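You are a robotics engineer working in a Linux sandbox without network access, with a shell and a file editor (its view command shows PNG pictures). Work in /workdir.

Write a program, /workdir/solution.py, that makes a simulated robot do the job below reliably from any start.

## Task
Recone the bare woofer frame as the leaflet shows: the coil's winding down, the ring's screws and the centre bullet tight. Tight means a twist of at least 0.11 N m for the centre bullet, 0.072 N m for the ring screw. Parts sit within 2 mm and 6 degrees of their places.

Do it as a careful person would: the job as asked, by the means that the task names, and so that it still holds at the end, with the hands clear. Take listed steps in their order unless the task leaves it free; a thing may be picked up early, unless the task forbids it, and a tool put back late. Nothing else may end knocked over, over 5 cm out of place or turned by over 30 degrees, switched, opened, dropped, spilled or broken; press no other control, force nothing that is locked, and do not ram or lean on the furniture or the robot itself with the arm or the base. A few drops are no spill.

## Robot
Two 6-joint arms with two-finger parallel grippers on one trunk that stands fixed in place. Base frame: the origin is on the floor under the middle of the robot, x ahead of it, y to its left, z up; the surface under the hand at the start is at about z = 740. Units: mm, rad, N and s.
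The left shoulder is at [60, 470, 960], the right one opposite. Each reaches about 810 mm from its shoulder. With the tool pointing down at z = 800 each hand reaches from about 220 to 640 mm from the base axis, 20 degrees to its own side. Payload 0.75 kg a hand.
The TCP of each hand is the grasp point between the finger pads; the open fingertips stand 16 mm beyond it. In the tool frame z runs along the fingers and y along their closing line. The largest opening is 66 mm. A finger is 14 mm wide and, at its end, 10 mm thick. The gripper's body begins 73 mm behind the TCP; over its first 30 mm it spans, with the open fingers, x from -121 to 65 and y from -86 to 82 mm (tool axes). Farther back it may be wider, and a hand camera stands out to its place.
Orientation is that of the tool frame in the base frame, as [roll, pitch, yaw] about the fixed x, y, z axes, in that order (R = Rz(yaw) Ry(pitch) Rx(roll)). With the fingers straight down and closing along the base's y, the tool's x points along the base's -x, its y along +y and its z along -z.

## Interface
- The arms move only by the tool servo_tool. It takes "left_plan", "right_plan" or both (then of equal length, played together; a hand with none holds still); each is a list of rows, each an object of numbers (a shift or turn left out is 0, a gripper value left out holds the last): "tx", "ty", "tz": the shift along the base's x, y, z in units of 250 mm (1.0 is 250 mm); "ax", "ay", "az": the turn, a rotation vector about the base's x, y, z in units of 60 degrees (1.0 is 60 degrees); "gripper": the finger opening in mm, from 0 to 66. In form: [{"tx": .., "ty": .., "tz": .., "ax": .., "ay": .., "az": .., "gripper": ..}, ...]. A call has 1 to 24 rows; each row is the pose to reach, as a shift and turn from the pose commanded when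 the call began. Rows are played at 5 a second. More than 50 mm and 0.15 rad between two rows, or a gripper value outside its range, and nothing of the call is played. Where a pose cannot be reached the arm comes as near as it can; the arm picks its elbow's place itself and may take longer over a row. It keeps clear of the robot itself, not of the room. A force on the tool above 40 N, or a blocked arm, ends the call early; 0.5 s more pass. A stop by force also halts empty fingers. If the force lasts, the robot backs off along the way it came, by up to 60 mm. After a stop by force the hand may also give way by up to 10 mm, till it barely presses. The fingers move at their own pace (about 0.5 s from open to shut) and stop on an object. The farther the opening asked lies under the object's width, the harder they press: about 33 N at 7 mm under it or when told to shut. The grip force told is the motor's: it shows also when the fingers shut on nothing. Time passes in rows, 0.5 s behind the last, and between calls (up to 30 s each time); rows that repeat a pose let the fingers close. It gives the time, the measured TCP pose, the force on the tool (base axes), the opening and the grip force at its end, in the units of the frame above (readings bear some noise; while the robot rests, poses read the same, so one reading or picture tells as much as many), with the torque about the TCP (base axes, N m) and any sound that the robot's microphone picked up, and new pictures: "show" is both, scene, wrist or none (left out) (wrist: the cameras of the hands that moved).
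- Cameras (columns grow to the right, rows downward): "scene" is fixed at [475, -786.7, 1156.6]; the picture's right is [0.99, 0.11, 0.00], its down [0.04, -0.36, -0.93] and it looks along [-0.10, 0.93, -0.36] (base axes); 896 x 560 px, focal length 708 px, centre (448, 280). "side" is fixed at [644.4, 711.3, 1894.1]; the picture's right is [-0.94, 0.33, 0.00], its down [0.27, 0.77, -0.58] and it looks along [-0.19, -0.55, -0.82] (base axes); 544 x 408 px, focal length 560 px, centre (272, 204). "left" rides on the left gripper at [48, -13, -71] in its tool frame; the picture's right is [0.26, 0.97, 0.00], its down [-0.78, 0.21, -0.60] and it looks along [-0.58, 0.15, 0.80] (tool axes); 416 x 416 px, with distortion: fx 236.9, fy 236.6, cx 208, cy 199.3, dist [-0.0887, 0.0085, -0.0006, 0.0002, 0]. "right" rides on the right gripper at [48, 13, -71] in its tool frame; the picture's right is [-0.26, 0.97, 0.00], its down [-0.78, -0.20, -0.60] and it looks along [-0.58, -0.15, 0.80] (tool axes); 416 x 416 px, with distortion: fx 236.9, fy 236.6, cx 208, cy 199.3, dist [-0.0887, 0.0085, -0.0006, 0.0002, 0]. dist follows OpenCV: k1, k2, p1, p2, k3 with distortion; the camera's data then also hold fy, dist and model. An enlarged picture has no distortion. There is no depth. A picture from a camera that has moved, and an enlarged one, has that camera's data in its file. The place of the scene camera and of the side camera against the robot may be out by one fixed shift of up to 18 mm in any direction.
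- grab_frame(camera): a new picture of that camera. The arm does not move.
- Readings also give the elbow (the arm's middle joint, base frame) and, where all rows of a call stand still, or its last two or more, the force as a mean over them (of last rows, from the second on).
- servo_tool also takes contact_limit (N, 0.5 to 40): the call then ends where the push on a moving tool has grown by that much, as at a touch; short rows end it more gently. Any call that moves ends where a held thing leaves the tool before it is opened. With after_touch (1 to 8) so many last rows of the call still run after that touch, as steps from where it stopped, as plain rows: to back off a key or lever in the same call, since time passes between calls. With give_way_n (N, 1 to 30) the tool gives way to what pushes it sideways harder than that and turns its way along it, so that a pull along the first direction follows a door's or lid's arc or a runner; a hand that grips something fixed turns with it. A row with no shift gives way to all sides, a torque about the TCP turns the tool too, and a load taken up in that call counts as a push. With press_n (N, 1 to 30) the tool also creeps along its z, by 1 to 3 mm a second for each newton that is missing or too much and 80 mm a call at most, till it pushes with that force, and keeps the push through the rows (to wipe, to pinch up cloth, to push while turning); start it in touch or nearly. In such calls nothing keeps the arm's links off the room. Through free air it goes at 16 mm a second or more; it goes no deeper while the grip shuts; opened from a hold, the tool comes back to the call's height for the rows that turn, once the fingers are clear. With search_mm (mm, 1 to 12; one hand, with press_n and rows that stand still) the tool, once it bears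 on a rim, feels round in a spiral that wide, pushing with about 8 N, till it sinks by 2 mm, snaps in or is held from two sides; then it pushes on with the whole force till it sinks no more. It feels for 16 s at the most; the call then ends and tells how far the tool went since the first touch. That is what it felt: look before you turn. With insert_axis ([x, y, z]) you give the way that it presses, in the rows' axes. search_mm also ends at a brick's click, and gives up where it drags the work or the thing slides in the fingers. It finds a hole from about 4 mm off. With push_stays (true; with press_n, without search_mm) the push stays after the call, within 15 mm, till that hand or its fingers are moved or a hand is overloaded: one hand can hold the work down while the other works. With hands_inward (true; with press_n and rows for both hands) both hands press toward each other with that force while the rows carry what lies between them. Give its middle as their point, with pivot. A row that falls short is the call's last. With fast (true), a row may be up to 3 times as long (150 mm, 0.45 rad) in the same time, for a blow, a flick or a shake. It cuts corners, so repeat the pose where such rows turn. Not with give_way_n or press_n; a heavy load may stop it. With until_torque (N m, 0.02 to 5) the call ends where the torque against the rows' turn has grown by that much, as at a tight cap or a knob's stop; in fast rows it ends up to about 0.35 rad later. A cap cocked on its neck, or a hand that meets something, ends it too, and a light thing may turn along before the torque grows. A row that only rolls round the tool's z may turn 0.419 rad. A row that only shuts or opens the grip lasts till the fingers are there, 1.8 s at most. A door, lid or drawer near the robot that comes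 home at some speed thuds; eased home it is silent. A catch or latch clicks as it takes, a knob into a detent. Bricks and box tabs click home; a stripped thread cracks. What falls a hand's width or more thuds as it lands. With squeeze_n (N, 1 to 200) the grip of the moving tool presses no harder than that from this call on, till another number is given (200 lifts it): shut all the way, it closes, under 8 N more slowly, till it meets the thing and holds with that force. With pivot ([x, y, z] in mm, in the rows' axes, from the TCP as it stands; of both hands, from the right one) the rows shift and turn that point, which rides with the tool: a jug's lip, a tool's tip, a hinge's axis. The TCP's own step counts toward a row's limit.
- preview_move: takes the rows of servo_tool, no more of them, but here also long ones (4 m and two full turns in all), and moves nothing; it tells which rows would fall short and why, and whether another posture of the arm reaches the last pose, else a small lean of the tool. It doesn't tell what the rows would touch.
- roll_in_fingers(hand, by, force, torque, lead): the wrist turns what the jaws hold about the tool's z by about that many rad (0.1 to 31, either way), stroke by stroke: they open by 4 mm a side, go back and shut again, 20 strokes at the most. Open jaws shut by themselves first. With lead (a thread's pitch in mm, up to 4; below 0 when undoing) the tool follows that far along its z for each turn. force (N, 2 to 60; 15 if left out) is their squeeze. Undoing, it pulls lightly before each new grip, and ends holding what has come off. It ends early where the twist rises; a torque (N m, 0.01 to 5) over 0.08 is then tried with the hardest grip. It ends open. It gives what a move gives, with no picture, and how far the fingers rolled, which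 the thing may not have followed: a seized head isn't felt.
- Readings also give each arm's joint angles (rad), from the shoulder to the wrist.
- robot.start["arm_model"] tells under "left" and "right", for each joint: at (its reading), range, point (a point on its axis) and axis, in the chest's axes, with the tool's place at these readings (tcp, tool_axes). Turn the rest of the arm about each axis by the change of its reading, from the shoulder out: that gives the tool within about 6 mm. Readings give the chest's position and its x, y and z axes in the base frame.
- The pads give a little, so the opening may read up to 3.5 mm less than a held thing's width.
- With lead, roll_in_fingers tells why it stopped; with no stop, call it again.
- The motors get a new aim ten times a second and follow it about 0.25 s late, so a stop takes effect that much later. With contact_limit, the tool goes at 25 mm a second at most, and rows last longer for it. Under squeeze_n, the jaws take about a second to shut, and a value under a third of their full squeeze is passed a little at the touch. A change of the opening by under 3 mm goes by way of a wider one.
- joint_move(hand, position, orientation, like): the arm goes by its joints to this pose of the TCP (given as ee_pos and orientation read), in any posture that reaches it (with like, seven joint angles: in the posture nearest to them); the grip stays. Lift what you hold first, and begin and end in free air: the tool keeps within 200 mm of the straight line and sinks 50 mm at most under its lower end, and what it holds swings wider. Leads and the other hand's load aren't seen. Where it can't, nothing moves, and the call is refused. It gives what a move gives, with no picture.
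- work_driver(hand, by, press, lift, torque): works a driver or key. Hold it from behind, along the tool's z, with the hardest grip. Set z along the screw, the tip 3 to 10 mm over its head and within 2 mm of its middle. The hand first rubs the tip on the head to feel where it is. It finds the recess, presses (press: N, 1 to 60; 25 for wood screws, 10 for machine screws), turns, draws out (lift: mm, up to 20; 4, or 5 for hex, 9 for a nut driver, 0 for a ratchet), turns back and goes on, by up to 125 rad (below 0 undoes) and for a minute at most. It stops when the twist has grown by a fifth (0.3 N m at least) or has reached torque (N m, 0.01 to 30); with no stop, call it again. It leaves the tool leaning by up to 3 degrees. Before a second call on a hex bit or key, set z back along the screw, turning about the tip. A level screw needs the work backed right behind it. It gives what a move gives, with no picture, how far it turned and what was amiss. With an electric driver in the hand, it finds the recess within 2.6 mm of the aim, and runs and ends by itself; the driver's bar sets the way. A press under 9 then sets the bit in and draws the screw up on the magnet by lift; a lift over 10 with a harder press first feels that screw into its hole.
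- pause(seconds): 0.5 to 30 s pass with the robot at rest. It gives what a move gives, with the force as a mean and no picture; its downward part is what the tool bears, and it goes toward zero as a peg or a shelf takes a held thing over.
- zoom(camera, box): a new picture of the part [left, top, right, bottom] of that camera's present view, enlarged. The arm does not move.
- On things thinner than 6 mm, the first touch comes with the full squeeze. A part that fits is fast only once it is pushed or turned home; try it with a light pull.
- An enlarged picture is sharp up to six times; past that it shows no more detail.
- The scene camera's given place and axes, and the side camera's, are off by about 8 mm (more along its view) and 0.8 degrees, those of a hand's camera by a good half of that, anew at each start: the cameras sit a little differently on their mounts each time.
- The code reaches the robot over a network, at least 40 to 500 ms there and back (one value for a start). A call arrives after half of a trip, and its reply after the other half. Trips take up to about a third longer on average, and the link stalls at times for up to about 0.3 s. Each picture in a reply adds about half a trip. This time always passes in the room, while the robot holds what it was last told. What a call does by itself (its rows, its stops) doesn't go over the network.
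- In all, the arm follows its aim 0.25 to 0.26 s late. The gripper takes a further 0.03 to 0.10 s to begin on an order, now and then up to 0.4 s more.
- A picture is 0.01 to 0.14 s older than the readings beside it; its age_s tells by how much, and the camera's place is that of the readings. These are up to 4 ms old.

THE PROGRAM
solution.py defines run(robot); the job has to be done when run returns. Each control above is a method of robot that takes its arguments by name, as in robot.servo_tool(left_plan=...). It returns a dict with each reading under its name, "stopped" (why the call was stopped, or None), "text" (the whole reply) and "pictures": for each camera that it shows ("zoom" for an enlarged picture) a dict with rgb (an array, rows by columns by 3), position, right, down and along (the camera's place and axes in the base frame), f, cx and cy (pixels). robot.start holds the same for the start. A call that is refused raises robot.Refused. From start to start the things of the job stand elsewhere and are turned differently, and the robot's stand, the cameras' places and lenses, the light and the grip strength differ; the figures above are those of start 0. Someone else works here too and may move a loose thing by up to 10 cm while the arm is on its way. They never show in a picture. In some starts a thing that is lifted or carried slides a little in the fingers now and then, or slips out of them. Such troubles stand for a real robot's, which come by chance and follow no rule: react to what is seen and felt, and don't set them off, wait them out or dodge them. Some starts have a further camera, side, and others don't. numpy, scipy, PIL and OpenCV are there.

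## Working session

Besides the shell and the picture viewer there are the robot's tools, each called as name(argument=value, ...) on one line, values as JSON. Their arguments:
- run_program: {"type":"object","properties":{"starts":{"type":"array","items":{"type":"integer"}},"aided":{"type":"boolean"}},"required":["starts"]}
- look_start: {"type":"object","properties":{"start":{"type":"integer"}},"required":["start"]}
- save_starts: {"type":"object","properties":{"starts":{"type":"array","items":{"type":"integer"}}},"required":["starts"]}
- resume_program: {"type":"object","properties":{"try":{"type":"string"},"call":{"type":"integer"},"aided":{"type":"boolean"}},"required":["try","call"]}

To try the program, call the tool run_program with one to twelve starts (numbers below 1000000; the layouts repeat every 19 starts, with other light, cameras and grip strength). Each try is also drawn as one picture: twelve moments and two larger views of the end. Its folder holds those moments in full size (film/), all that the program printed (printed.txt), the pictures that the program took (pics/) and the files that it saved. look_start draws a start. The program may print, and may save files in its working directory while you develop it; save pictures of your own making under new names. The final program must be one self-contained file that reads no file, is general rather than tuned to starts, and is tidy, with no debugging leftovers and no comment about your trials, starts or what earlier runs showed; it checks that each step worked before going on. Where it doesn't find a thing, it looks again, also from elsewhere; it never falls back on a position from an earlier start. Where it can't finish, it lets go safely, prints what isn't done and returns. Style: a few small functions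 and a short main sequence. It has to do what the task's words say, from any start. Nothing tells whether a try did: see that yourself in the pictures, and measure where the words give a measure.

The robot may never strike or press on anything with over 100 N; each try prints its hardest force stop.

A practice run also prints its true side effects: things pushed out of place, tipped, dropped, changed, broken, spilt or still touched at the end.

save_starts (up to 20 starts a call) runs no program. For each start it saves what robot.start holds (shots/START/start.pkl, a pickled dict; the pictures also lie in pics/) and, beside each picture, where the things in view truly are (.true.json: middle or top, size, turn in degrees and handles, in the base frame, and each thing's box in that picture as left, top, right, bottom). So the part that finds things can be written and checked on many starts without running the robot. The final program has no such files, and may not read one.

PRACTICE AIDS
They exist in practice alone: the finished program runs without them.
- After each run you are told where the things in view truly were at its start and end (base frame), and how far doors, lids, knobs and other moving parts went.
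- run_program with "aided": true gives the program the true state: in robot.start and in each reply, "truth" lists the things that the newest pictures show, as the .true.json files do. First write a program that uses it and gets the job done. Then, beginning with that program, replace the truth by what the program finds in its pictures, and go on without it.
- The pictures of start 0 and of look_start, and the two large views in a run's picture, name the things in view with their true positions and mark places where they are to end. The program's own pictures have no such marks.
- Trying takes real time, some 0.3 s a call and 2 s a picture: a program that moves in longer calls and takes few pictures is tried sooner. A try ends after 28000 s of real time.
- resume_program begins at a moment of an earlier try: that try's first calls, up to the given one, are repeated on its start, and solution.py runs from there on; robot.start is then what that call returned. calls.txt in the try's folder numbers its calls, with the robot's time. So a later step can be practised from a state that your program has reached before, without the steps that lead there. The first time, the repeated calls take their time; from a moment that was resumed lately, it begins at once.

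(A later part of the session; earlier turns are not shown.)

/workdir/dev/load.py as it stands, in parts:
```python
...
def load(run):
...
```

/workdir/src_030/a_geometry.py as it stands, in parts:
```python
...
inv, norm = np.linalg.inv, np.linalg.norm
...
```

run_program(starts=[38,39,40,41,42,43,44,45,46,47,48,49], aided=true)

```text
start 38: the program ran to its end; ended at 321 s after 261 calls; force stops 0; side effects: none; picture: runs/031_start38/film.png
truly, at the start (base frame, mm): bare woofer frame middle [360.0, -36.0, 776.0], turned -84.0 degrees; voice coil middle [370.0, 335.0, 760.0], turned 162.0 degrees; spider ring middle [331.0, 232.0, 754.0], turned -90.0 degrees; paper cone middle [497.0, 289.0, 754.0], turned -97.0 degrees; clamp ring middle [356.0, -215.0, 744.0], turned -88.0 degrees; centre bullet middle [605.0, -184.0, 777.0], turned -32.0 degrees; ring screw middle [470.0, -179.0, 749.0], turned -28.0 degrees; ring screw middle [520.0, 70.0, 749.0], turned -96.0 degrees; ring screw middle [472.0, -54.0, 749.0], turned 24.0 degrees; ring screw middle [468.0, -250.0, 749.0], turned -104.0 degrees; electric cross screwdriver middle [549.0, -247.0, 899.0], turned -90.0 degrees; way bar (green end pushed in: it drives in; red: o middle [544.0, -247.0, 848.0], slid to 5.0 (shut -5.0, open 5.0); cross screwdriver middle [550.0, -334.0, 841.0], turned -90.0 degrees; electric cross screwdriver shaft middle [550.0, -247.0, 795.0], turned to -0.0 degrees (shut 0.0, open 360.0)
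truly, at the end (base frame, mm): bare woofer frame middle [360.0, -36.0, 776.0], turned -84.0 degrees; voice coil middle [370.0, 335.0, 760.0], turned 162.0 degrees; spider ring middle [331.0, 232.0, 754.0], turned -90.0 degrees; paper cone middle [497.0, 289.0, 754.0], turned -97.0 degrees; clamp ring middle [356.0, -215.0, 744.0], turned -88.0 degrees; centre bullet middle [605.0, -184.0, 777.0], turned -32.0 degrees; ring screw middle [470.0, -179.0, 749.0], turned -28.0 degrees; ring screw middle [520.0, 70.0, 749.0], turned -96.0 degrees; ring screw middle [472.0, -54.0, 749.0], turned 24.0 degrees; ring screw middle [468.0, -250.0, 749.0], turned -104.0 degrees; electric cross screwdriver middle [549.0, -247.0, 899.0], turned -90.0 degrees; way bar (green end pushed in: it drives in; red: o middle [544.0, -247.0, 848.0], slid to 5.0 (shut -5.0, open 5.0); electric cross screwdriver shaft middle [550.0, -247.0, 795.0], turned to -0.0 degrees (shut 0.0, open 360.0); cross screwdriver middle [550.0, -334.0, 841.0], turned -90.0 degrees; leaflet middle [784.0, -28.0, 873.0], turned -75.0 degrees
truly, parts that move: way bar (green end pushed in: it drives in; red: o slides from -5 (shut) to 5 (open) mm: 5 at the start, 5 to 5 on the way, 5 at the end; electric cross screwdriver shaft turns from 0 (shut) to 360 (open) degrees: -0 at the start, -0 to -0 on the way, -0 at the end

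start 39: the program ran to its end; ended at 221 s after 182 calls; force stops 0; side effects: none; picture: runs/031_start39/film.png
truly, at the start (base frame, mm): bare woofer frame middle [359.0, 81.0, 776.0], turned -102.0 degrees; voice coil middle [403.0, 203.0, 760.0], turned -100.0 degrees; spider ring middle [338.0, 323.0, 754.0], turned -87.0 degrees; paper cone middle [495.0, 355.0, 754.0], turned -139.0 degrees; clamp ring middle [392.0, -195.0, 744.0], turned 4.0 degrees; centre bullet middle [504.0, -91.0, 777.0], turned -97.0 degrees; ring screw middle [574.0, 85.0, 749.0], turned -17.0 degrees; ring screw middle [382.0, -83.0, 749.0], turned 5.0 degrees; ring screw middle [560.0, 216.0, 749.0], turned -150.0 degrees; ring screw middle [494.0, 101.0, 749.0], turned 118.0 degrees; electric cross screwdriver middle [549.0, -148.0, 899.0], turned -90.0 degrees; way bar (green end pushed in: it drives in; red: o middle [544.0, -148.0, 848.0], slid to 5.0 (shut -5.0, open 5.0); cross screwdriver middle [550.0, -234.0, 841.0], turned -90.0 degrees; electric cross screwdriver shaft middle [550.0, -148.0, 795.0], turned to -0.0 degrees (shut 0.0, open 360.0); leaflet middle [746.0, 225.0, 873.0], turned -84.0 degrees
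truly, at the end (base frame, mm): bare woofer frame middle [359.0, 81.0, 776.0], turned -102.0 degrees; voice coil middle [403.0, 203.0, 760.0], turned -100.0 degrees; spider ring middle [338.0, 323.0, 754.0], turned -87.0 degrees; paper cone middle [495.0, 355.0, 754.0], turned -139.0 degrees; clamp ring middle [392.0, -195.0, 744.0], turned 4.0 degrees; centre bullet middle [504.0, -91.0, 777.0], turned -97.0 degrees; ring screw middle [574.0, 85.0, 749.0], turned -17.0 degrees; ring screw middle [382.0, -83.0, 749.0], turned 5.0 degrees; ring screw middle [560.0, 216.0, 749.0], turned -150.0 degrees; ring screw middle [494.0, 101.0, 749.0], turned 118.0 degrees; electric cross screwdriver middle [549.0, -148.0, 899.0], turned -90.0 degrees; way bar (green end pushed in: it drives in; red: o middle [544.0, -148.0, 848.0], slid to 5.0 (shut -5.0, open 5.0); electric cross screwdriver shaft middle [550.0, -148.0, 795.0], turned to -0.0 degrees (shut 0.0, open 360.0); cross screwdriver middle [550.0, -234.0, 841.0], turned -90.0 degrees; leaflet middle [746.0, 225.0, 873.0], turned -84.0 degrees
truly, parts that move: way bar (green end pushed in: it drives in; red: o slides from -5 (shut) to 5 (open) mm: 5 at the start, 5 to 5 on the way, 5 at the end; electric cross screwdriver shaft turns from 0 (shut) to 360 (open) degrees: -0 at the start, -0 to -0 on the way, -0 at the end

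start 40: the program ran to its end; ended at 273 s after 192 calls; force stops 0; side effects: none; picture: runs/031_start40/film.png
truly, at the start (base frame, mm): bare woofer frame middle [371.0, 114.0, 776.0], turned -177.0 degrees; voice coil middle [504.0, 117.0, 760.0], turned -15.0 degrees; spider ring middle [329.0, 324.0, 754.0], turned -94.0 degrees; paper cone middle [470.0, 334.0, 758.0], turned 40.0 degrees; clamp ring middle [387.0, -117.0, 744.0], turned -52.0 degrees; centre bullet middle [519.0, 178.0, 777.0], turned 157.0 degrees; ring screw middle [295.0, -64.0, 749.0], turned 105.0 degrees; ring screw middle [471.0, 210.0, 749.0], turned -37.0 degrees; ring screw middle [491.0, 49.0, 749.0], turned 20.0 degrees; ring screw middle [481.0, -69.0, 749.0], turned -44.0 degrees; electric cross screwdriver middle [549.0, -148.0, 899.0], turned -90.0 degrees; way bar (green end pushed in: it drives in; red: o middle [544.0, -148.0, 848.0], slid to 5.0 (shut -5.0, open 5.0); cross screwdriver middle [550.0, -234.0, 841.0], turned -90.0 degrees; electric cross screwdriver shaft middle [550.0, -148.0, 795.0], turned to -0.0 degrees (shut 0.0, open 360.0)
truly, at the end (base frame, mm): bare woofer frame middle [371.0, 114.0, 776.0], turned -177.0 degrees; voice coil middle [504.0, 117.0, 760.0], turned -15.0 degrees; spider ring middle [329.0, 324.0, 754.0], turned -94.0 degrees; paper cone middle [470.0, 334.0, 758.0], turned 40.0 degrees; clamp ring middle [387.0, -117.0, 744.0], turned -52.0 degrees; centre bullet middle [519.0, 178.0, 777.0], turned 157.0 degrees; ring screw middle [295.0, -64.0, 749.0], turned 105.0 degrees; ring screw middle [471.0, 210.0, 749.0], turned -37.0 degrees; ring screw middle [491.0, 49.0, 749.0], turned 20.0 degrees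; ring screw middle [481.0, -69.0, 749.0], turned -44.0 degrees; electric cross screwdriver middle [549.0, -148.0, 899.0], turned -90.0 degrees; cross screwdriver middle [550.0, -234.0, 841.0], turned -90.0 degrees; leaflet middle [779.0, 97.0, 873.0], turned -102.0 degrees
truly, parts that move: way bar (green end pushed in: it drives in; red: o slides from -5 (shut) to 5 (open) mm: 5 at the start, 5 to 5 on the way, 5 at the end; electric cross screwdriver shaft turns from 0 (shut) to 360 (open) degrees: -0 at the start, -0 to -0 on the way, -0 at the end

start 41: the program ran to its end; ended at 369 s after 268 calls; force stops 0; side effects: none; picture: runs/031_start41/film.png
truly, at the start (base frame, mm): bare woofer frame middle [395.0, -33.0, 776.0], turned 97.0 degrees; voice coil middle [346.0, 326.0, 760.0], turned 85.0 degrees; spider ring middle [330.0, 224.0, 754.0], turned -93.0 degrees; paper cone middle [502.0, 287.0, 754.0], turned 58.0 degrees; clamp ring middle [405.0, -257.0, 744.0], turned -79.0 degrees; centre bullet middle [555.0, 13.0, 777.0], turned -114.0 degrees; ring screw middle [563.0, 138.0, 749.0], turned 44.0 degrees; ring screw middle [329.0, 124.0, 749.0], turned -111.0 degrees; ring screw middle [434.0, -302.0, 748.0], turned 99.0 degrees; ring screw middle [502.0, 87.0, 749.0], turned 119.0 degrees; electric cross screwdriver middle [549.0, -248.0, 899.0], turned -90.0 degrees; cross screwdriver middle [550.0, -334.0, 841.0], turned -90.0 degrees; way bar (green end pushed in: it drives in; red: o middle [544.0, -248.0, 848.0], slid to 5.0 (shut -5.0, open 5.0); electric cross screwdriver shaft middle [550.0, -248.0, 795.0], turned to -0.0 degrees (shut 0.0, open 360.0); scrap tray middle [420.0, -590.0, 754.0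], turned -90.0 degrees; leaflet middle [746.0, -56.0, 873.0], turned -86.0 degrees
truly, at the end (base frame, mm): bare woofer frame middle [395.0, -33.0, 776.0], turned 97.0 degrees; voice coil middle [346.0, 326.0, 760.0], turned 85.0 degrees; spider ring middle [330.0, 224.0, 754.0], turned -93.0 degrees; paper cone middle [502.0, 287.0, 754.0], turned 58.0 degrees; clamp ring middle [405.0, -257.0, 744.0], turned -79.0 degrees; centre bullet middle [555.0, 13.0, 777.0], turned -114.0 degrees; ring screw middle [563.0, 138.0, 749.0], turned 44.0 degrees; ring screw middle [329.0, 124.0, 749.0], turned -111.0 degrees; ring screw middle [434.0, -302.0, 748.0], turned 99.0 degrees; ring screw middle [502.0, 87.0, 749.0], turned 119.0 degrees; electric cross screwdriver middle [549.0, -248.0, 899.0], turned -90.0 degrees; way bar (green end pushed in: it drives in; red: o middle [544.0, -248.0, 848.0], slid to 5.0 (shut -5.0, open 5.0); electric cross screwdriver shaft middle [550.0, -248.0, 795.0], turned to -0.0 degrees (shut 0.0, open 360.0); cross screwdriver middle [550.0, -334.0, 841.0], turned -90.0 degrees; leaflet middle [746.0, -56.0, 873.0], turned -86.0 degrees
truly, parts that move: way bar (green end pushed in: it drives in; red: o slides from -5 (shut) to 5 (open) mm: 5 at the start, 5 to 5 on the way, 5 at the end; electric cross screwdriver shaft turns from 0 (shut) to 360 (open) degrees: -0 at the start, -0 to -0 on the way, -0 at the end

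start 42: the program ran to its end; ended at 330 s after 270 calls; force stops 0; side effects: none; picture: runs/031_start42/film.png
truly, at the start (base frame, mm): bare woofer frame middle [412.0, 29.0, 776.0], turned -86.0 degrees; voice coil middle [373.0, 170.0, 760.0], turned -99.0 degrees; spider ring middle [388.0, 285.0, 754.0], turned -99.0 degrees; paper cone middle [569.0, 221.0, 759.0], turned -20.0 degrees; clamp ring middle [446.0, -176.0, 744.0], turned -85.0 degrees; centre bullet middle [591.0, 89.0, 777.0], turned 45.0 degrees; ring screw middle [424.0, 189.0, 749.0], turned -112.0 degrees; ring screw middle [518.0, 8.0, 749.0], turned 101.0 degrees; ring screw middle [475.0, -80.0, 749.0], turned 157.0 degrees; ring screw middle [362.0, -79.0, 749.0], turned 10.0 degrees; electric cross screwdriver middle [599.0, -198.0, 899.0], turned -90.0 degrees; way bar (green end pushed in: it drives in; red: o middle [594.0, -198.0, 848.0], slid to 5.0 (shut -5.0, open 5.0); cross screwdriver middle [600.0, -284.0, 841.0], turned -90.0 degrees; electric cross screwdriver shaft middle [600.0, -198.0, 795.0], turned to -0.0 degrees (shut 0.0, open 360.0)
truly, at the end (base frame, mm): bare woofer frame middle [412.0, 29.0, 776.0], turned -86.0 degrees; voice coil middle [373.0, 170.0, 760.0], turned -99.0 degrees; spider ring middle [388.0, 285.0, 754.0], turned -99.0 degrees; paper cone middle [569.0, 221.0, 759.0], turned -20.0 degrees; clamp ring middle [446.0, -176.0, 744.0], turned -85.0 degrees; centre bullet middle [591.0, 89.0, 777.0], turned 45.0 degrees; ring screw middle [424.0, 189.0, 749.0], turned -112.0 degrees; ring screw middle [518.0, 8.0, 749.0], turned 101.0 degrees; ring screw middle [475.0, -80.0, 749.0], turned 157.0 degrees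; ring screw middle [362.0, -79.0, 749.0], turned 10.0 degrees; electric cross screwdriver middle [599.0, -198.0, 899.0], turned -90.0 degrees; way bar (green end pushed in: it drives in; red: o middle [594.0, -198.0, 848.0], slid to 5.0 (shut -5.0, open 5.0); electric cross screwdriver shaft middle [600.0, -198.0, 795.0], turned to -0.0 degrees (shut 0.0, open 360.0); leaflet middle [776.0, 34.0, 873.0], turned -86.0 degrees; cross screwdriver middle [600.0, -284.0, 841.0], turned -90.0 degrees
truly, parts that move: way bar (green end pushed in: it drives in; red: o slides from -5 (shut) to 5 (open) mm: 5 at the start, 5 to 5 on the way, 5 at the end; electric cross screwdriver shaft turns from 0 (shut) to 360 (open) degrees: -0 at the start, -0 to -0 on the way, -0 at the end

start 43: the program ran to its end; ended at 335 s after 281 calls; force stops 0; side effects: none; picture: runs/031_start43/film.png
truly, at the start (base frame, mm): bare woofer frame middle [373.0, 53.0, 776.0], turned -94.0 degrees; voice coil middle [492.0, 117.0, 760.0], turned 159.0 degrees; spider ring middle [333.0, 283.0, 754.0], turned -95.0 degrees; paper cone middle [475.0, 230.0, 762.0], turned -90.0 degrees; clamp ring middle [377.0, -219.0, 744.0], turned -133.0 degrees; centre bullet middle [570.0, 113.0, 777.0], turned -121.0 degrees; ring screw middle [314.0, -57.0, 749.0], turned -1.0 degrees; ring screw middle [558.0, 57.0, 749.0], turned 14.0 degrees; ring screw middle [483.0, -17.0, 749.0], turned 89.0 degrees; ring screw middle [462.0, -52.0, 749.0], turned 172.0 degrees; electric cross screwdriver middle [549.0, -198.0, 899.0], turned -90.0 degrees; way bar (green end pushed in: it drives in; red: o middle [544.0, -198.0, 848.0], slid to 5.0 (shut -5.0, open 5.0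); cross screwdriver middle [550.0, -284.0, 841.0], turned -90.0 degrees; electric cross screwdriver shaft middle [550.0, -198.0, 795.0], turned to -0.0 degrees (shut 0.0, open 360.0)
truly, at the end (base frame, mm): bare woofer frame middle [373.0, 53.0, 776.0], turned -94.0 degrees; voice coil middle [492.0, 117.0, 760.0], turned 159.0 degrees; spider ring middle [333.0, 283.0, 754.0], turned -95.0 degrees; paper cone middle [475.0, 230.0, 762.0], turned -90.0 degrees; clamp ring middle [377.0, -219.0, 744.0], turned -133.0 degrees; centre bullet middle [570.0, 113.0, 777.0], turned -121.0 degrees; ring screw middle [314.0, -57.0, 749.0], turned -1.0 degrees; ring screw middle [558.0, 57.0, 749.0], turned 14.0 degrees; ring screw middle [483.0, -17.0, 749.0], turned 89.0 degrees; ring screw middle [462.0, -52.0, 749.0], turned 172.0 degrees; electric cross screwdriver middle [549.0, -198.0, 899.0], turned -90.0 degrees; way bar (green end pushed in: it drives in; red: o middle [544.0, -198.0, 848.0], slid to 5.0 (shut -5.0, open 5.0); electric cross screwdriver shaft middle [550.0, -198.0, 795.0], turned to -0.0 degrees (shut 0.0, open 360.0); cross screwdriver middle [550.0, -284.0, 841.0], turned -90.0 degrees; leaflet middle [759.0, 161.0, 873.0], turned -73.0 degrees
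truly, parts that move: way bar (green end pushed in: it drives in; red: o slides from -5 (shut) to 5 (open) mm: 5 at the start, 5 to 5 on the way, 5 at the end; electric cross screwdriver shaft turns from 0 (shut) to 360 (open) degrees: -0 at the start, -0 to -0 on the way, -0 at the end

start 44: the program ran to its end; ended at 333 s after 233 calls; force stops 0; side effects: none; picture: runs/031_start44/film.png
truly, at the start (base frame, mm): bare woofer frame middle [415.0, -112.0, 776.0], turned -92.0 degrees; voice coil middle [342.0, 29.0, 760.0], turned -29.0 degrees; spider ring middle [335.0, 130.0, 754.0], turned -90.0 degrees; paper cone middle [520.0, 119.0, 755.0], turned 146.0 degrees; clamp ring middle [371.0, -304.0, 744.0], turned -77.0 degrees; centre bullet middle [550.0, -53.0, 777.0], turned 63.0 degrees; ring screw middle [579.0, -105.0, 749.0], turned 92.0 degrees; ring screw middle [547.0, -91.0, 749.0], turned 139.0 degrees; ring screw middle [282.0, -98.0, 749.0], turned -39.0 degrees; ring screw middle [609.0, -137.0, 749.0], turned -2.0 degrees; electric cross screwdriver middle [549.0, -348.0, 899.0], turned -90.0 degrees; way bar (green end pushed in: it drives in; red: o middle [544.0, -348.0, 848.0], slid to 5.0 (shut -5.0, open 5.0); cross screwdriver middle [550.0, -434.0, 841.0], turned -90.0 degrees; electric cross screwdriver shaft middle [550.0, -348.0, 795.0], turned to -0.0 degrees (shut 0.0, open 360.0); scrap tray middle [420.0, -690.0, 754.0], turned -90.0 degrees
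truly, at the end (base frame, mm): bare woofer frame middle [415.0, -112.0, 776.0], turned -92.0 degrees; voice coil middle [342.0, 29.0, 760.0], turned -29.0 degrees; spider ring middle [335.0, 130.0, 754.0], turned -90.0 degrees; paper cone middle [520.0, 119.0, 755.0], turned 146.0 degrees; clamp ring middle [371.0, -304.0, 744.0], turned -77.0 degrees; centre bullet middle [550.0, -53.0, 777.0], turned 63.0 degrees; ring screw middle [579.0, -105.0, 749.0], turned 92.0 degrees; ring screw middle [547.0, -91.0, 749.0], turned 139.0 degrees; ring screw middle [282.0, -98.0, 749.0], turned -39.0 degrees; ring screw middle [609.0, -137.0, 749.0], turned -2.0 degrees; electric cross screwdriver middle [549.0, -348.0, 899.0], turned -90.0 degrees; way bar (green end pushed in: it drives in; red: o middle [544.0, -348.0, 848.0], slid to 5.0 (shut -5.0, open 5.0); electric cross screwdriver shaft middle [550.0, -348.0, 795.0], turned to -0.0 degrees (shut 0.0, open 360.0); cross screwdriver middle [550.0, -434.0, 841.0], turned -90.0 degrees; leaflet middle [763.0, -44.0, 873.0], turned -85.0 degrees
truly, parts that move: way bar (green end pushed in: it drives in; red: o slides from -5 (shut) to 5 (open) mm: 5 at the start, 5 to 5 on the way, 5 at the end; electric cross screwdriver shaft turns from 0 (shut) to 360 (open) degrees: -0 at the start, -0 to -0 on the way, -0 at the end

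start 45: the program ran to its end; ended at 350 s after 230 calls; force stops 0; side effects: none; picture: runs/031_start45/film.png
truly, at the start (base frame, mm): bare woofer frame middle [351.0, -48.0, 776.0], turned 91.0 degrees; voice coil middle [491.0, 69.0, 760.0], turned -23.0 degrees; spider ring middle [335.0, 230.0, 754.0], turned -90.0 degrees; paper cone middle [475.0, 180.0, 762.0], turned -90.0 degrees; clamp ring middle [401.0, -321.0, 744.0], turned -98.0 degrees; centre bullet middle [480.0, -94.0, 777.0], turned 9.0 degrees; ring screw middle [294.0, 117.0, 749.0], turned -154.0 degrees; ring screw middle [358.0, -189.0, 749.0], turned -5.0 degrees; ring screw middle [381.0, 98.0, 749.0], turned -101.0 degrees; ring screw middle [567.0, 175.0, 749.0], turned -47.0 degrees; electric cross screwdriver middle [549.0, -248.0, 899.0], turned -90.0 degrees; way bar (green end pushed in: it drives in; red: o middle [544.0, -248.0, 848.0], slid to 5.0 (shut -5.0, open 5.0); cross screwdriver middle [550.0, -334.0, 841.0], turned -90.0 degrees; electric cross screwdriver shaft middle [550.0, -248.0, 795.0], turned to -0.0 degrees (shut 0.0, open 360.0)
truly, at the end (base frame, mm): bare woofer frame middle [351.0, -48.0, 776.0], turned 91.0 degrees; voice coil middle [491.0, 69.0, 760.0], turned -23.0 degrees; spider ring middle [335.0, 230.0, 754.0], turned -90.0 degrees; paper cone middle [475.0, 180.0, 762.0], turned -90.0 degrees; clamp ring middle [401.0, -321.0, 744.0], turned -98.0 degrees; centre bullet middle [480.0, -94.0, 777.0], turned 9.0 degrees; ring screw middle [294.0, 117.0, 749.0], turned -154.0 degrees; ring screw middle [358.0, -189.0, 749.0], turned -5.0 degrees; ring screw middle [381.0, 98.0, 749.0], turned -101.0 degrees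; ring screw middle [567.0, 175.0, 749.0], turned -47.0 degrees; electric cross screwdriver middle [549.0, -248.0, 899.0], turned -90.0 degrees; way bar (green end pushed in: it drives in; red: o middle [544.0, -248.0, 848.0], slid to 5.0 (shut -5.0, open 5.0); electric cross screwdriver shaft middle [550.0, -248.0, 795.0], turned to -0.0 degrees (shut 0.0, open 360.0); cross screwdriver middle [550.0, -334.0, 841.0], turned -90.0 degrees
truly, parts that move: way bar (green end pushed in: it drives in; red: o slides from -5 (shut) to 5 (open) mm: 5 at the start, 5 to 5 on the way, 5 at the end; electric cross screwdriver shaft turns from 0 (shut) to 360 (open) degrees: -0 at the start, -0 to -0 on the way, -0 at the end

start 46: the program ran to its end; ended at 343 s after 236 calls; force stops 0; side effects: none; picture: runs/031_start46/film.png
truly, at the start (base frame, mm): bare woofer frame middle [365.0, -76.0, 776.0], turned 85.0 degrees; voice coil middle [535.0, -64.0, 760.0], turned 159.0 degrees; spider ring middle [335.0, 130.0, 754.0], turned -90.0 degrees; paper cone middle [517.0, 114.0, 758.0], turned -147.0 degrees; clamp ring middle [385.0, -320.0, 744.0], turned -90.0 degrees; centre bullet middle [573.0, -129.0, 777.0], turned 90.0 degrees; ring screw middle [297.0, 43.0, 749.0], turned 61.0 degrees; ring screw middle [426.0, -426.0, 749.0], turned -48.0 degrees; ring screw middle [477.0, -270.0, 749.0], turned 46.0 degrees; ring screw middle [359.0, -207.0, 749.0], turned -61.0 degrees; electric cross screwdriver middle [549.0, -348.0, 899.0], turned -90.0 degrees; cross screwdriver middle [550.0, -434.0, 841.0], turned -90.0 degrees; way bar (green end pushed in: it drives in; red: o middle [544.0, -348.0, 848.0], slid to 5.0 (shut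 -5.0, open 5.0); electric cross screwdriver shaft middle [550.0, -348.0, 795.0], turned to -0.0 degrees (shut 0.0, open 360.0)
truly, at the end (base frame, mm): bare woofer frame middle [365.0, -76.0, 776.0], turned 85.0 degrees; voice coil middle [535.0, -64.0, 760.0], turned 159.0 degrees; spider ring middle [335.0, 130.0, 754.0], turned -90.0 degrees; paper cone middle [517.0, 114.0, 758.0], turned -147.0 degrees; clamp ring middle [385.0, -320.0, 744.0], turned -90.0 degrees; centre bullet middle [573.0, -129.0, 777.0], turned 90.0 degrees; ring screw middle [297.0, 43.0, 749.0], turned 61.0 degrees; ring screw middle [426.0, -426.0, 749.0], turned -48.0 degrees; ring screw middle [477.0, -270.0, 749.0], turned 46.0 degrees; ring screw middle [359.0, -207.0, 749.0], turned -61.0 degrees; electric cross screwdriver middle [549.0, -348.0, 899.0], turned -90.0 degrees; way bar (green end pushed in: it drives in; red: o middle [544.0, -348.0, 848.0], slid to 5.0 (shut -5.0, open 5.0); electric cross screwdriver shaft middle [550.0, -348.0, 795.0], turned to -0.0 degrees (shut 0.0, open 360.0); cross screwdriver middle [550.0, -434.0, 841.0], turned -90.0 degrees; leaflet middle [739.0, 12.0, 873.0], turned -94.0 degrees
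truly, parts that move: way bar (green end pushed in: it drives in; red: o slides from -5 (shut) to 5 (open) mm: 5 at the start, 5 to 5 on the way, 5 at the end; electric cross screwdriver shaft turns from 0 (shut) to 360 (open) degrees: -0 at the start, -0 to -0 on the way, -0 at the end

start 47: the program ran to its end; ended at 341 s after 270 calls; force stops 0; side effects: none; picture: runs/031_start47/film.png
truly, at the start (base frame, mm): bare woofer frame middle [368.0, -18.0, 776.0], turned -90.0 degrees; voice coil middle [324.0, 117.0, 760.0], turned 84.0 degrees; spider ring middle [335.0, 230.0, 754.0], turned -91.0 degrees; paper cone middle [475.0, 180.0, 762.0], turned -90.0 degrees; clamp ring middle [394.0, -254.0, 744.0], turned -91.0 degrees; centre bullet middle [528.0, 41.0, 777.0], turned -85.0 degrees; ring screw middle [376.0, -120.0, 749.0], turned 37.0 degrees; ring screw middle [596.0, 230.0, 749.0], turned -158.0 degrees; ring screw middle [491.0, 75.0, 749.0], turned 162.0 degrees; ring screw middle [332.0, -132.0, 749.0], turned -76.0 degrees; electric cross screwdriver middle [549.0, -248.0, 899.0], turned -90.0 degrees; way bar (green end pushed in: it drives in; red: o middle [544.0, -248.0, 848.0], slid to 5.0 (shut -5.0, open 5.0); cross screwdriver middle [550.0, -334.0, 841.0], turned -90.0 degrees; electric cross screwdriver shaft middle [550.0, -248.0, 795.0], turned to -0.0 degrees (shut 0.0, open 360.0)
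truly, at the end (base frame, mm): bare woofer frame middle [368.0, -18.0, 776.0], turned -90.0 degrees; voice coil middle [324.0, 117.0, 760.0], turned 84.0 degrees; spider ring middle [335.0, 230.0, 754.0], turned -91.0 degrees; paper cone middle [475.0, 180.0, 762.0], turned -90.0 degrees; clamp ring middle [394.0, -254.0, 744.0], turned -91.0 degrees; centre bullet middle [528.0, 41.0, 777.0], turned -85.0 degrees; ring screw middle [376.0, -120.0, 749.0], turned 37.0 degrees; ring screw middle [596.0, 230.0, 749.0], turned -158.0 degrees; ring screw middle [491.0, 75.0, 749.0], turned 162.0 degrees; ring screw middle [332.0, -132.0, 749.0], turned -76.0 degrees; electric cross screwdriver middle [549.0, -248.0, 899.0], turned -90.0 degrees; way bar (green end pushed in: it drives in; red: o middle [544.0, -248.0, 848.0], slid to 5.0 (shut -5.0, open 5.0); electric cross screwdriver shaft middle [550.0, -248.0, 795.0], turned to -0.0 degrees (shut 0.0, open 360.0); cross screwdriver middle [550.0, -334.0, 841.0], turned -90.0 degrees; leaflet middle [770.0, -30.0, 873.0], turned -104.0 degrees
truly, parts that move: way bar (green end pushed in: it drives in; red: o slides from -5 (shut) to 5 (open) mm: 5 at the start, 5 to 5 on the way, 5 at the end; electric cross screwdriver shaft turns from 0 (shut) to 360 (open) degrees: -0 at the start, -0 to -0 on the way, -0 at the end

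start 48: the program ran to its end; ended at 361 s after 271 calls; force stops 0; side effects: none; picture: runs/031_start48/film.png
truly, at the start (base frame, mm): bare woofer frame middle [377.0, 22.0, 776.0], turned -87.0 degrees; voice coil middle [316.0, 398.0, 760.0], turned 11.0 degrees; spider ring middle [335.0, 280.0, 754.0], turned -90.0 degrees; paper cone middle [464.0, 281.0, 758.0], turned -126.0 degrees; clamp ring middle [361.0, -159.0, 744.0], turned -95.0 degrees; centre bullet middle [517.0, 156.0, 777.0], turned 169.0 degrees; ring screw middle [455.0, 150.0, 749.0], turned 104.0 degrees; ring screw middle [472.0, -127.0, 749.0], turned 177.0 degrees; ring screw middle [421.0, -244.0, 749.0], turned -151.0 degrees; ring screw middle [479.0, -69.0, 749.0], turned -163.0 degrees; electric cross screwdriver middle [549.0, -198.0, 899.0], turned -90.0 degrees; way bar (green end pushed in: it drives in; red: o middle [544.0, -198.0, 848.0], slid to 5.0 (shut -5.0, open 5.0); cross screwdriver middle [550.0, -284.0, 841.0], turned -90.0 degrees; electric cross screwdriver shaft middle [550.0, -198.0, 795.0], turned to -0.0 degrees (shut 0.0, open 360.0); leaflet middle [723.0, 45.0, 873.0], turned -85.0 degrees
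truly, at the end (base frame, mm): bare woofer frame middle [377.0, 22.0, 776.0], turned -87.0 degrees; voice coil middle [316.0, 398.0, 760.0], turned 11.0 degrees; spider ring middle [335.0, 280.0, 754.0], turned -90.0 degrees; paper cone middle [464.0, 281.0, 758.0], turned -126.0 degrees; clamp ring middle [361.0, -159.0, 744.0], turned -95.0 degrees; centre bullet middle [517.0, 156.0, 777.0], turned 169.0 degrees; ring screw middle [455.0, 150.0, 749.0], turned 104.0 degrees; ring screw middle [472.0, -127.0, 749.0], turned 177.0 degrees; ring screw middle [421.0, -244.0, 749.0], turned -151.0 degrees; ring screw middle [479.0, -69.0, 749.0], turned -163.0 degrees; electric cross screwdriver middle [549.0, -198.0, 899.0], turned -90.0 degrees; way bar (green end pushed in: it drives in; red: o middle [544.0, -198.0, 848.0], slid to 5.0 (shut -5.0, open 5.0); electric cross screwdriver shaft middle [550.0, -198.0, 795.0], turned to -0.0 degrees (shut 0.0, open 360.0); leaflet middle [723.0, 45.0, 873.0], turned -85.0 degrees; cross screwdriver middle [550.0, -284.0, 841.0], turned -90.0 degrees
truly, parts that move: way bar (green end pushed in: it drives in; red: o slides from -5 (shut) to 5 (open) mm: 5 at the start, 5 to 5 on the way, 5 at the end; electric cross screwdriver shaft turns from 0 (shut) to 360 (open) degrees: -0 at the start, -0 to -0 on the way, -0 at the end

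start 49: the program ran to its end; ended at 402 s after 277 calls; force stops 0; side effects: none; picture: runs/031_start49/film.png
truly, at the start (base frame, mm): bare woofer frame middle [343.0, 54.0, 776.0], turned 180.0 degrees; voice coil middle [418.0, 180.0, 760.0], turned 100.0 degrees; spider ring middle [281.0, 273.0, 754.0], turned -90.0 degrees; paper cone middle [432.0, 289.0, 755.0], turned -172.0 degrees; clamp ring middle [320.0, -139.0, 744.0], turned -78.0 degrees; centre bullet middle [490.0, 83.0, 777.0], turned -170.0 degrees; ring screw middle [300.0, -242.0, 749.0], turned -24.0 degrees; ring screw middle [446.0, 66.0, 749.0], turned 107.0 degrees; ring screw middle [487.0, 193.0, 749.0], turned 75.0 degrees; ring screw middle [538.0, -5.0, 749.0], turned -108.0 degrees; electric cross screwdriver middle [499.0, -198.0, 899.0], turned -90.0 degrees; way bar (green end pushed in: it drives in; red: o middle [494.0, -198.0, 848.0], slid to 5.0 (shut -5.0, open 5.0); cross screwdriver middle [500.0, -284.0, 841.0], turned -90.0 degrees; electric cross screwdriver shaft middle [500.0, -198.0, 795.0], turned to -0.0 degrees (shut 0.0, open 360.0); leaflet middle [692.0, 25.0, 873.0], turned -98.0 degrees
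truly, at the end (base frame, mm): bare woofer frame middle [343.0, 54.0, 776.0], turned 180.0 degrees; voice coil middle [418.0, 180.0, 760.0], turned 100.0 degrees; spider ring middle [281.0, 273.0, 754.0], turned -90.0 degrees; paper cone middle [432.0, 289.0, 755.0], turned -172.0 degrees; clamp ring middle [320.0, -139.0, 744.0], turned -78.0 degrees; centre bullet middle [490.0, 83.0, 777.0], turned -170.0 degrees; ring screw middle [446.0, 66.0, 749.0], turned 107.0 degrees; ring screw middle [487.0, 193.0, 749.0], turned 75.0 degrees; ring screw middle [538.0, -5.0, 749.0], turned -108.0 degrees; electric cross screwdriver middle [499.0, -198.0, 899.0], turned -90.0 degrees; way bar (green end pushed in: it drives in; red: o middle [494.0, -198.0, 848.0], slid to 5.0 (shut -5.0, open 5.0); electric cross screwdriver shaft middle [500.0, -198.0, 795.0], turned to -0.0 degrees (shut 0.0, open 360.0); leaflet middle [692.0, 25.0, 873.0], turned -98.0 degrees; cross screwdriver middle [500.0, -284.0, 841.0], turned -90.0 degrees
truly, parts that move: way bar (green end pushed in: it drives in; red: o slides from -5 (shut) to 5 (open) mm: 5 at the start, 5 to 5 on the way, 5 at the end; electric cross screwdriver shaft turns from 0 (shut) to 360 (open) degrees: -0 at the start, -0 to -0 on the way, -0 at the end
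```

```bash
cd /workdir && cat > dev/q46.py <<'EOF'
import pickle,glob,numpy as np,collections
np.set_printoptions(precision=2,suppress=True,linewidth=200)
D=[]
for f in sorted(glob.glob('runs/031_*/**/D.pkl',recursive=True)): D+=pickle.load(open(f,'rb'))
print(len(D))
G=collections.defaultdict(list)
for v,g,h,span,P in D:
    c,s=np.cos(h),np.sin(h)
    rad=P[:,0]*c+P[:,1]*s; tan=-P[:,0]*s+P[:,1]*c; z=P[:,2]
    # crossing at z=+1
    i=np.argmax(z<1.0) if (z<1).any() else len(z)-1
    if i==0: continue
    f=np.clip((z[i-1]-1)/(z[i-1]-z[i]+1e-9),0,1)
    r=rad[i-1]+f*(rad[i]-rad[i-1]); t=tan[i-1]+f*(tan[i]-tan[i-1])
    G[(v,g if v!='0' else 0)].append((r,t,len(P),z[-1],np.linalg.norm(P[i,3:6])))
    G[(v,'all')].append((r,t,len(P),z[-1],np.linalg.norm(P[i,3:6])))
for k in sorted(G,key=str):
    A=np.array(G[k]); d=np.hypot(A[:,0],A[:,1])
    print(k,len(A),'rad %.2f±%.2f tan %.2f±%.2f  rms %.2f  p<0.7 %.2f p<1 %.2f p<1.5 %.2f calls %.1f zend %.1f±%.1f rot %.3f'%(A[:,0].mean(),A[:,0].std(),A[:,1].mean(),A[:,1].std(),np.sqrt((d**2).mean()),(d<.7).mean(),(d<1).mean(),(d<1.5).mean(),A[:,2].mean(),A[:,3].mean(),A[:,3].std(),A[:,4].mean()))
EOF
python3 dev/q46.py
```

```text
390
(np.str_('0'), 'all') 65 rad -0.42±0.84 tan -0.09±0.50  rms 1.07  p<0.7 0.40 p<1 0.62 p<1.5 0.86 calls 7.3 zend 0.2±0.8 rot 0.007
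(np.str_('0'), 0) 65 rad -0.42±0.84 tan -0.09±0.50  rms 1.07  p<0.7 0.40 p<1 0.62 p<1.5 0.86 calls 7.3 zend 0.2±0.8 rot 0.007
(np.str_('A'), 'all') 65 rad -0.11±0.69 tan 0.00±0.62  rms 0.93  p<0.7 0.52 p<1 0.75 p<1.5 0.89 calls 6.0 zend 0.2±1.9 rot 0.006
(np.str_('A'), np.float64(0.35)) 24 rad -0.08±0.75 tan -0.03±0.64  rms 0.99  p<0.7 0.50 p<1 0.71 p<1.5 0.83 calls 6.0 zend 0.4±2.4 rot 0.006
(np.str_('A'), np.float64(0.6)) 19 rad 0.01±0.69 tan -0.02±0.63  rms 0.94  p<0.7 0.53 p<1 0.74 p<1.5 0.89 calls 6.0 zend -0.3±1.0 rot 0.005
(np.str_('A'), np.float64(0.85)) 22 rad -0.25±0.59 tan 0.06±0.58  rms 0.86  p<0.7 0.55 p<1 0.82 p<1.5 0.95 calls 6.0 zend 0.3±1.8 rot 0.007
(np.str_('B'), 'all') 65 rad 0.13±0.81 tan -0.05±0.65  rms 1.04  p<0.7 0.40 p<1 0.65 p<1.5 0.88 calls 5.0 zend 0.9±3.3 rot 0.011
(np.str_('B'), np.float64(0.35)) 22 rad 0.22±0.83 tan -0.11±0.63  rms 1.07  p<0.7 0.45 p<1 0.64 p<1.5 0.82 calls 5.0 zend 1.2±3.6 rot 0.011
(np.str_('B'), np.float64(0.6)) 19 rad 0.24±0.62 tan -0.03±0.63  rms 0.92  p<0.7 0.42 p<1 0.68 p<1.5 0.95 calls 5.0 zend 0.7±3.0 rot 0.011
(np.str_('B'), np.float64(0.85)) 24 rad -0.05±0.88 tan 0.00±0.67  rms 1.11  p<0.7 0.33 p<1 0.62 p<1.5 0.88 calls 5.0 zend 0.8±3.2 rot 0.012
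(np.str_('C'), 'all') 65 rad 0.05±0.78 tan 0.06±0.55  rms 0.96  p<0.7 0.57 p<1 0.78 p<1.5 0.89 calls 7.0 zend 0.2±1.5 rot 0.006
(np.str_('C'), np.float64(0.35)) 18 rad -0.06±0.68 tan 0.10±0.46  rms 0.83  p<0.7 0.50 p<1 0.83 p<1.5 0.89 calls 7.0 zend 0.0±1.2 rot 0.005
(np.str_('C'), np.float64(0.6)) 21 rad -0.07±0.45 tan 0.13±0.55  rms 0.73  p<0.7 0.67 p<1 0.86 p<1.5 0.95 calls 7.0 zend 0.1±0.7 rot 0.005
(np.str_('C'), np.float64(0.85)) 26 rad 0.23±0.99 tan -0.01±0.59  rms 1.18  p<0.7 0.54 p<1 0.69 p<1.5 0.85 calls 7.0 zend 0.5±1.9 rot 0.007
(np.str_('D'), 'all') 65 rad -0.47±0.89 tan 0.02±0.56  rms 1.16  p<0.7 0.34 p<1 0.52 p<1.5 0.85 calls 6.0 zend 0.0±1.5 rot 0.018
(np.str_('D'), np.float64(0.35)) 24 rad -0.91±0.70 tan 0.07±0.57  rms 1.29  p<0.7 0.25 p<1 0.42 p<1.5 0.83 calls 6.0 zend -0.1±1.2 rot 0.020
(np.str_('D'), np.float64(0.6)) 20 rad -0.30±0.81 tan -0.06±0.68  rms 1.10  p<0.7 0.35 p<1 0.50 p<1.5 0.85 calls 6.0 zend 0.2±1.7 rot 0.017
(np.str_('D'), np.float64(0.85)) 21 rad -0.12±0.96 tan 0.05±0.39  rms 1.04  p<0.7 0.43 p<1 0.67 p<1.5 0.86 calls 6.0 zend 0.0±1.5 rot 0.016
(np.str_('F'), 'all') 65 rad -0.14±0.68 tan 0.03±0.53  rms 0.87  p<0.7 0.55 p<1 0.77 p<1.5 0.92 calls 6.0 zend 0.1±1.9 rot 0.006
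(np.str_('F'), np.float64(0.35)) 18 rad 0.04±0.68 tan 0.32±0.42  rms 0.86  p<0.7 0.61 p<1 0.72 p<1.5 0.89 calls 6.0 zend 0.9±2.7 rot 0.006
(np.str_('F'), np.float64(0.6)) 23 rad -0.28±0.70 tan -0.14±0.52  rms 0.93  p<0.7 0.61 p<1 0.78 p<1.5 0.91 calls 6.0 zend -0.5±1.5 rot 0.006
(np.str_('F'), np.float64(0.85)) 24 rad -0.15±0.62 tan -0.03±0.51  rms 0.82  p<0.7 0.46 p<1 0.79 p<1.5 0.96 calls 6.0 zend 0.0±1.0 rot 0.006
```

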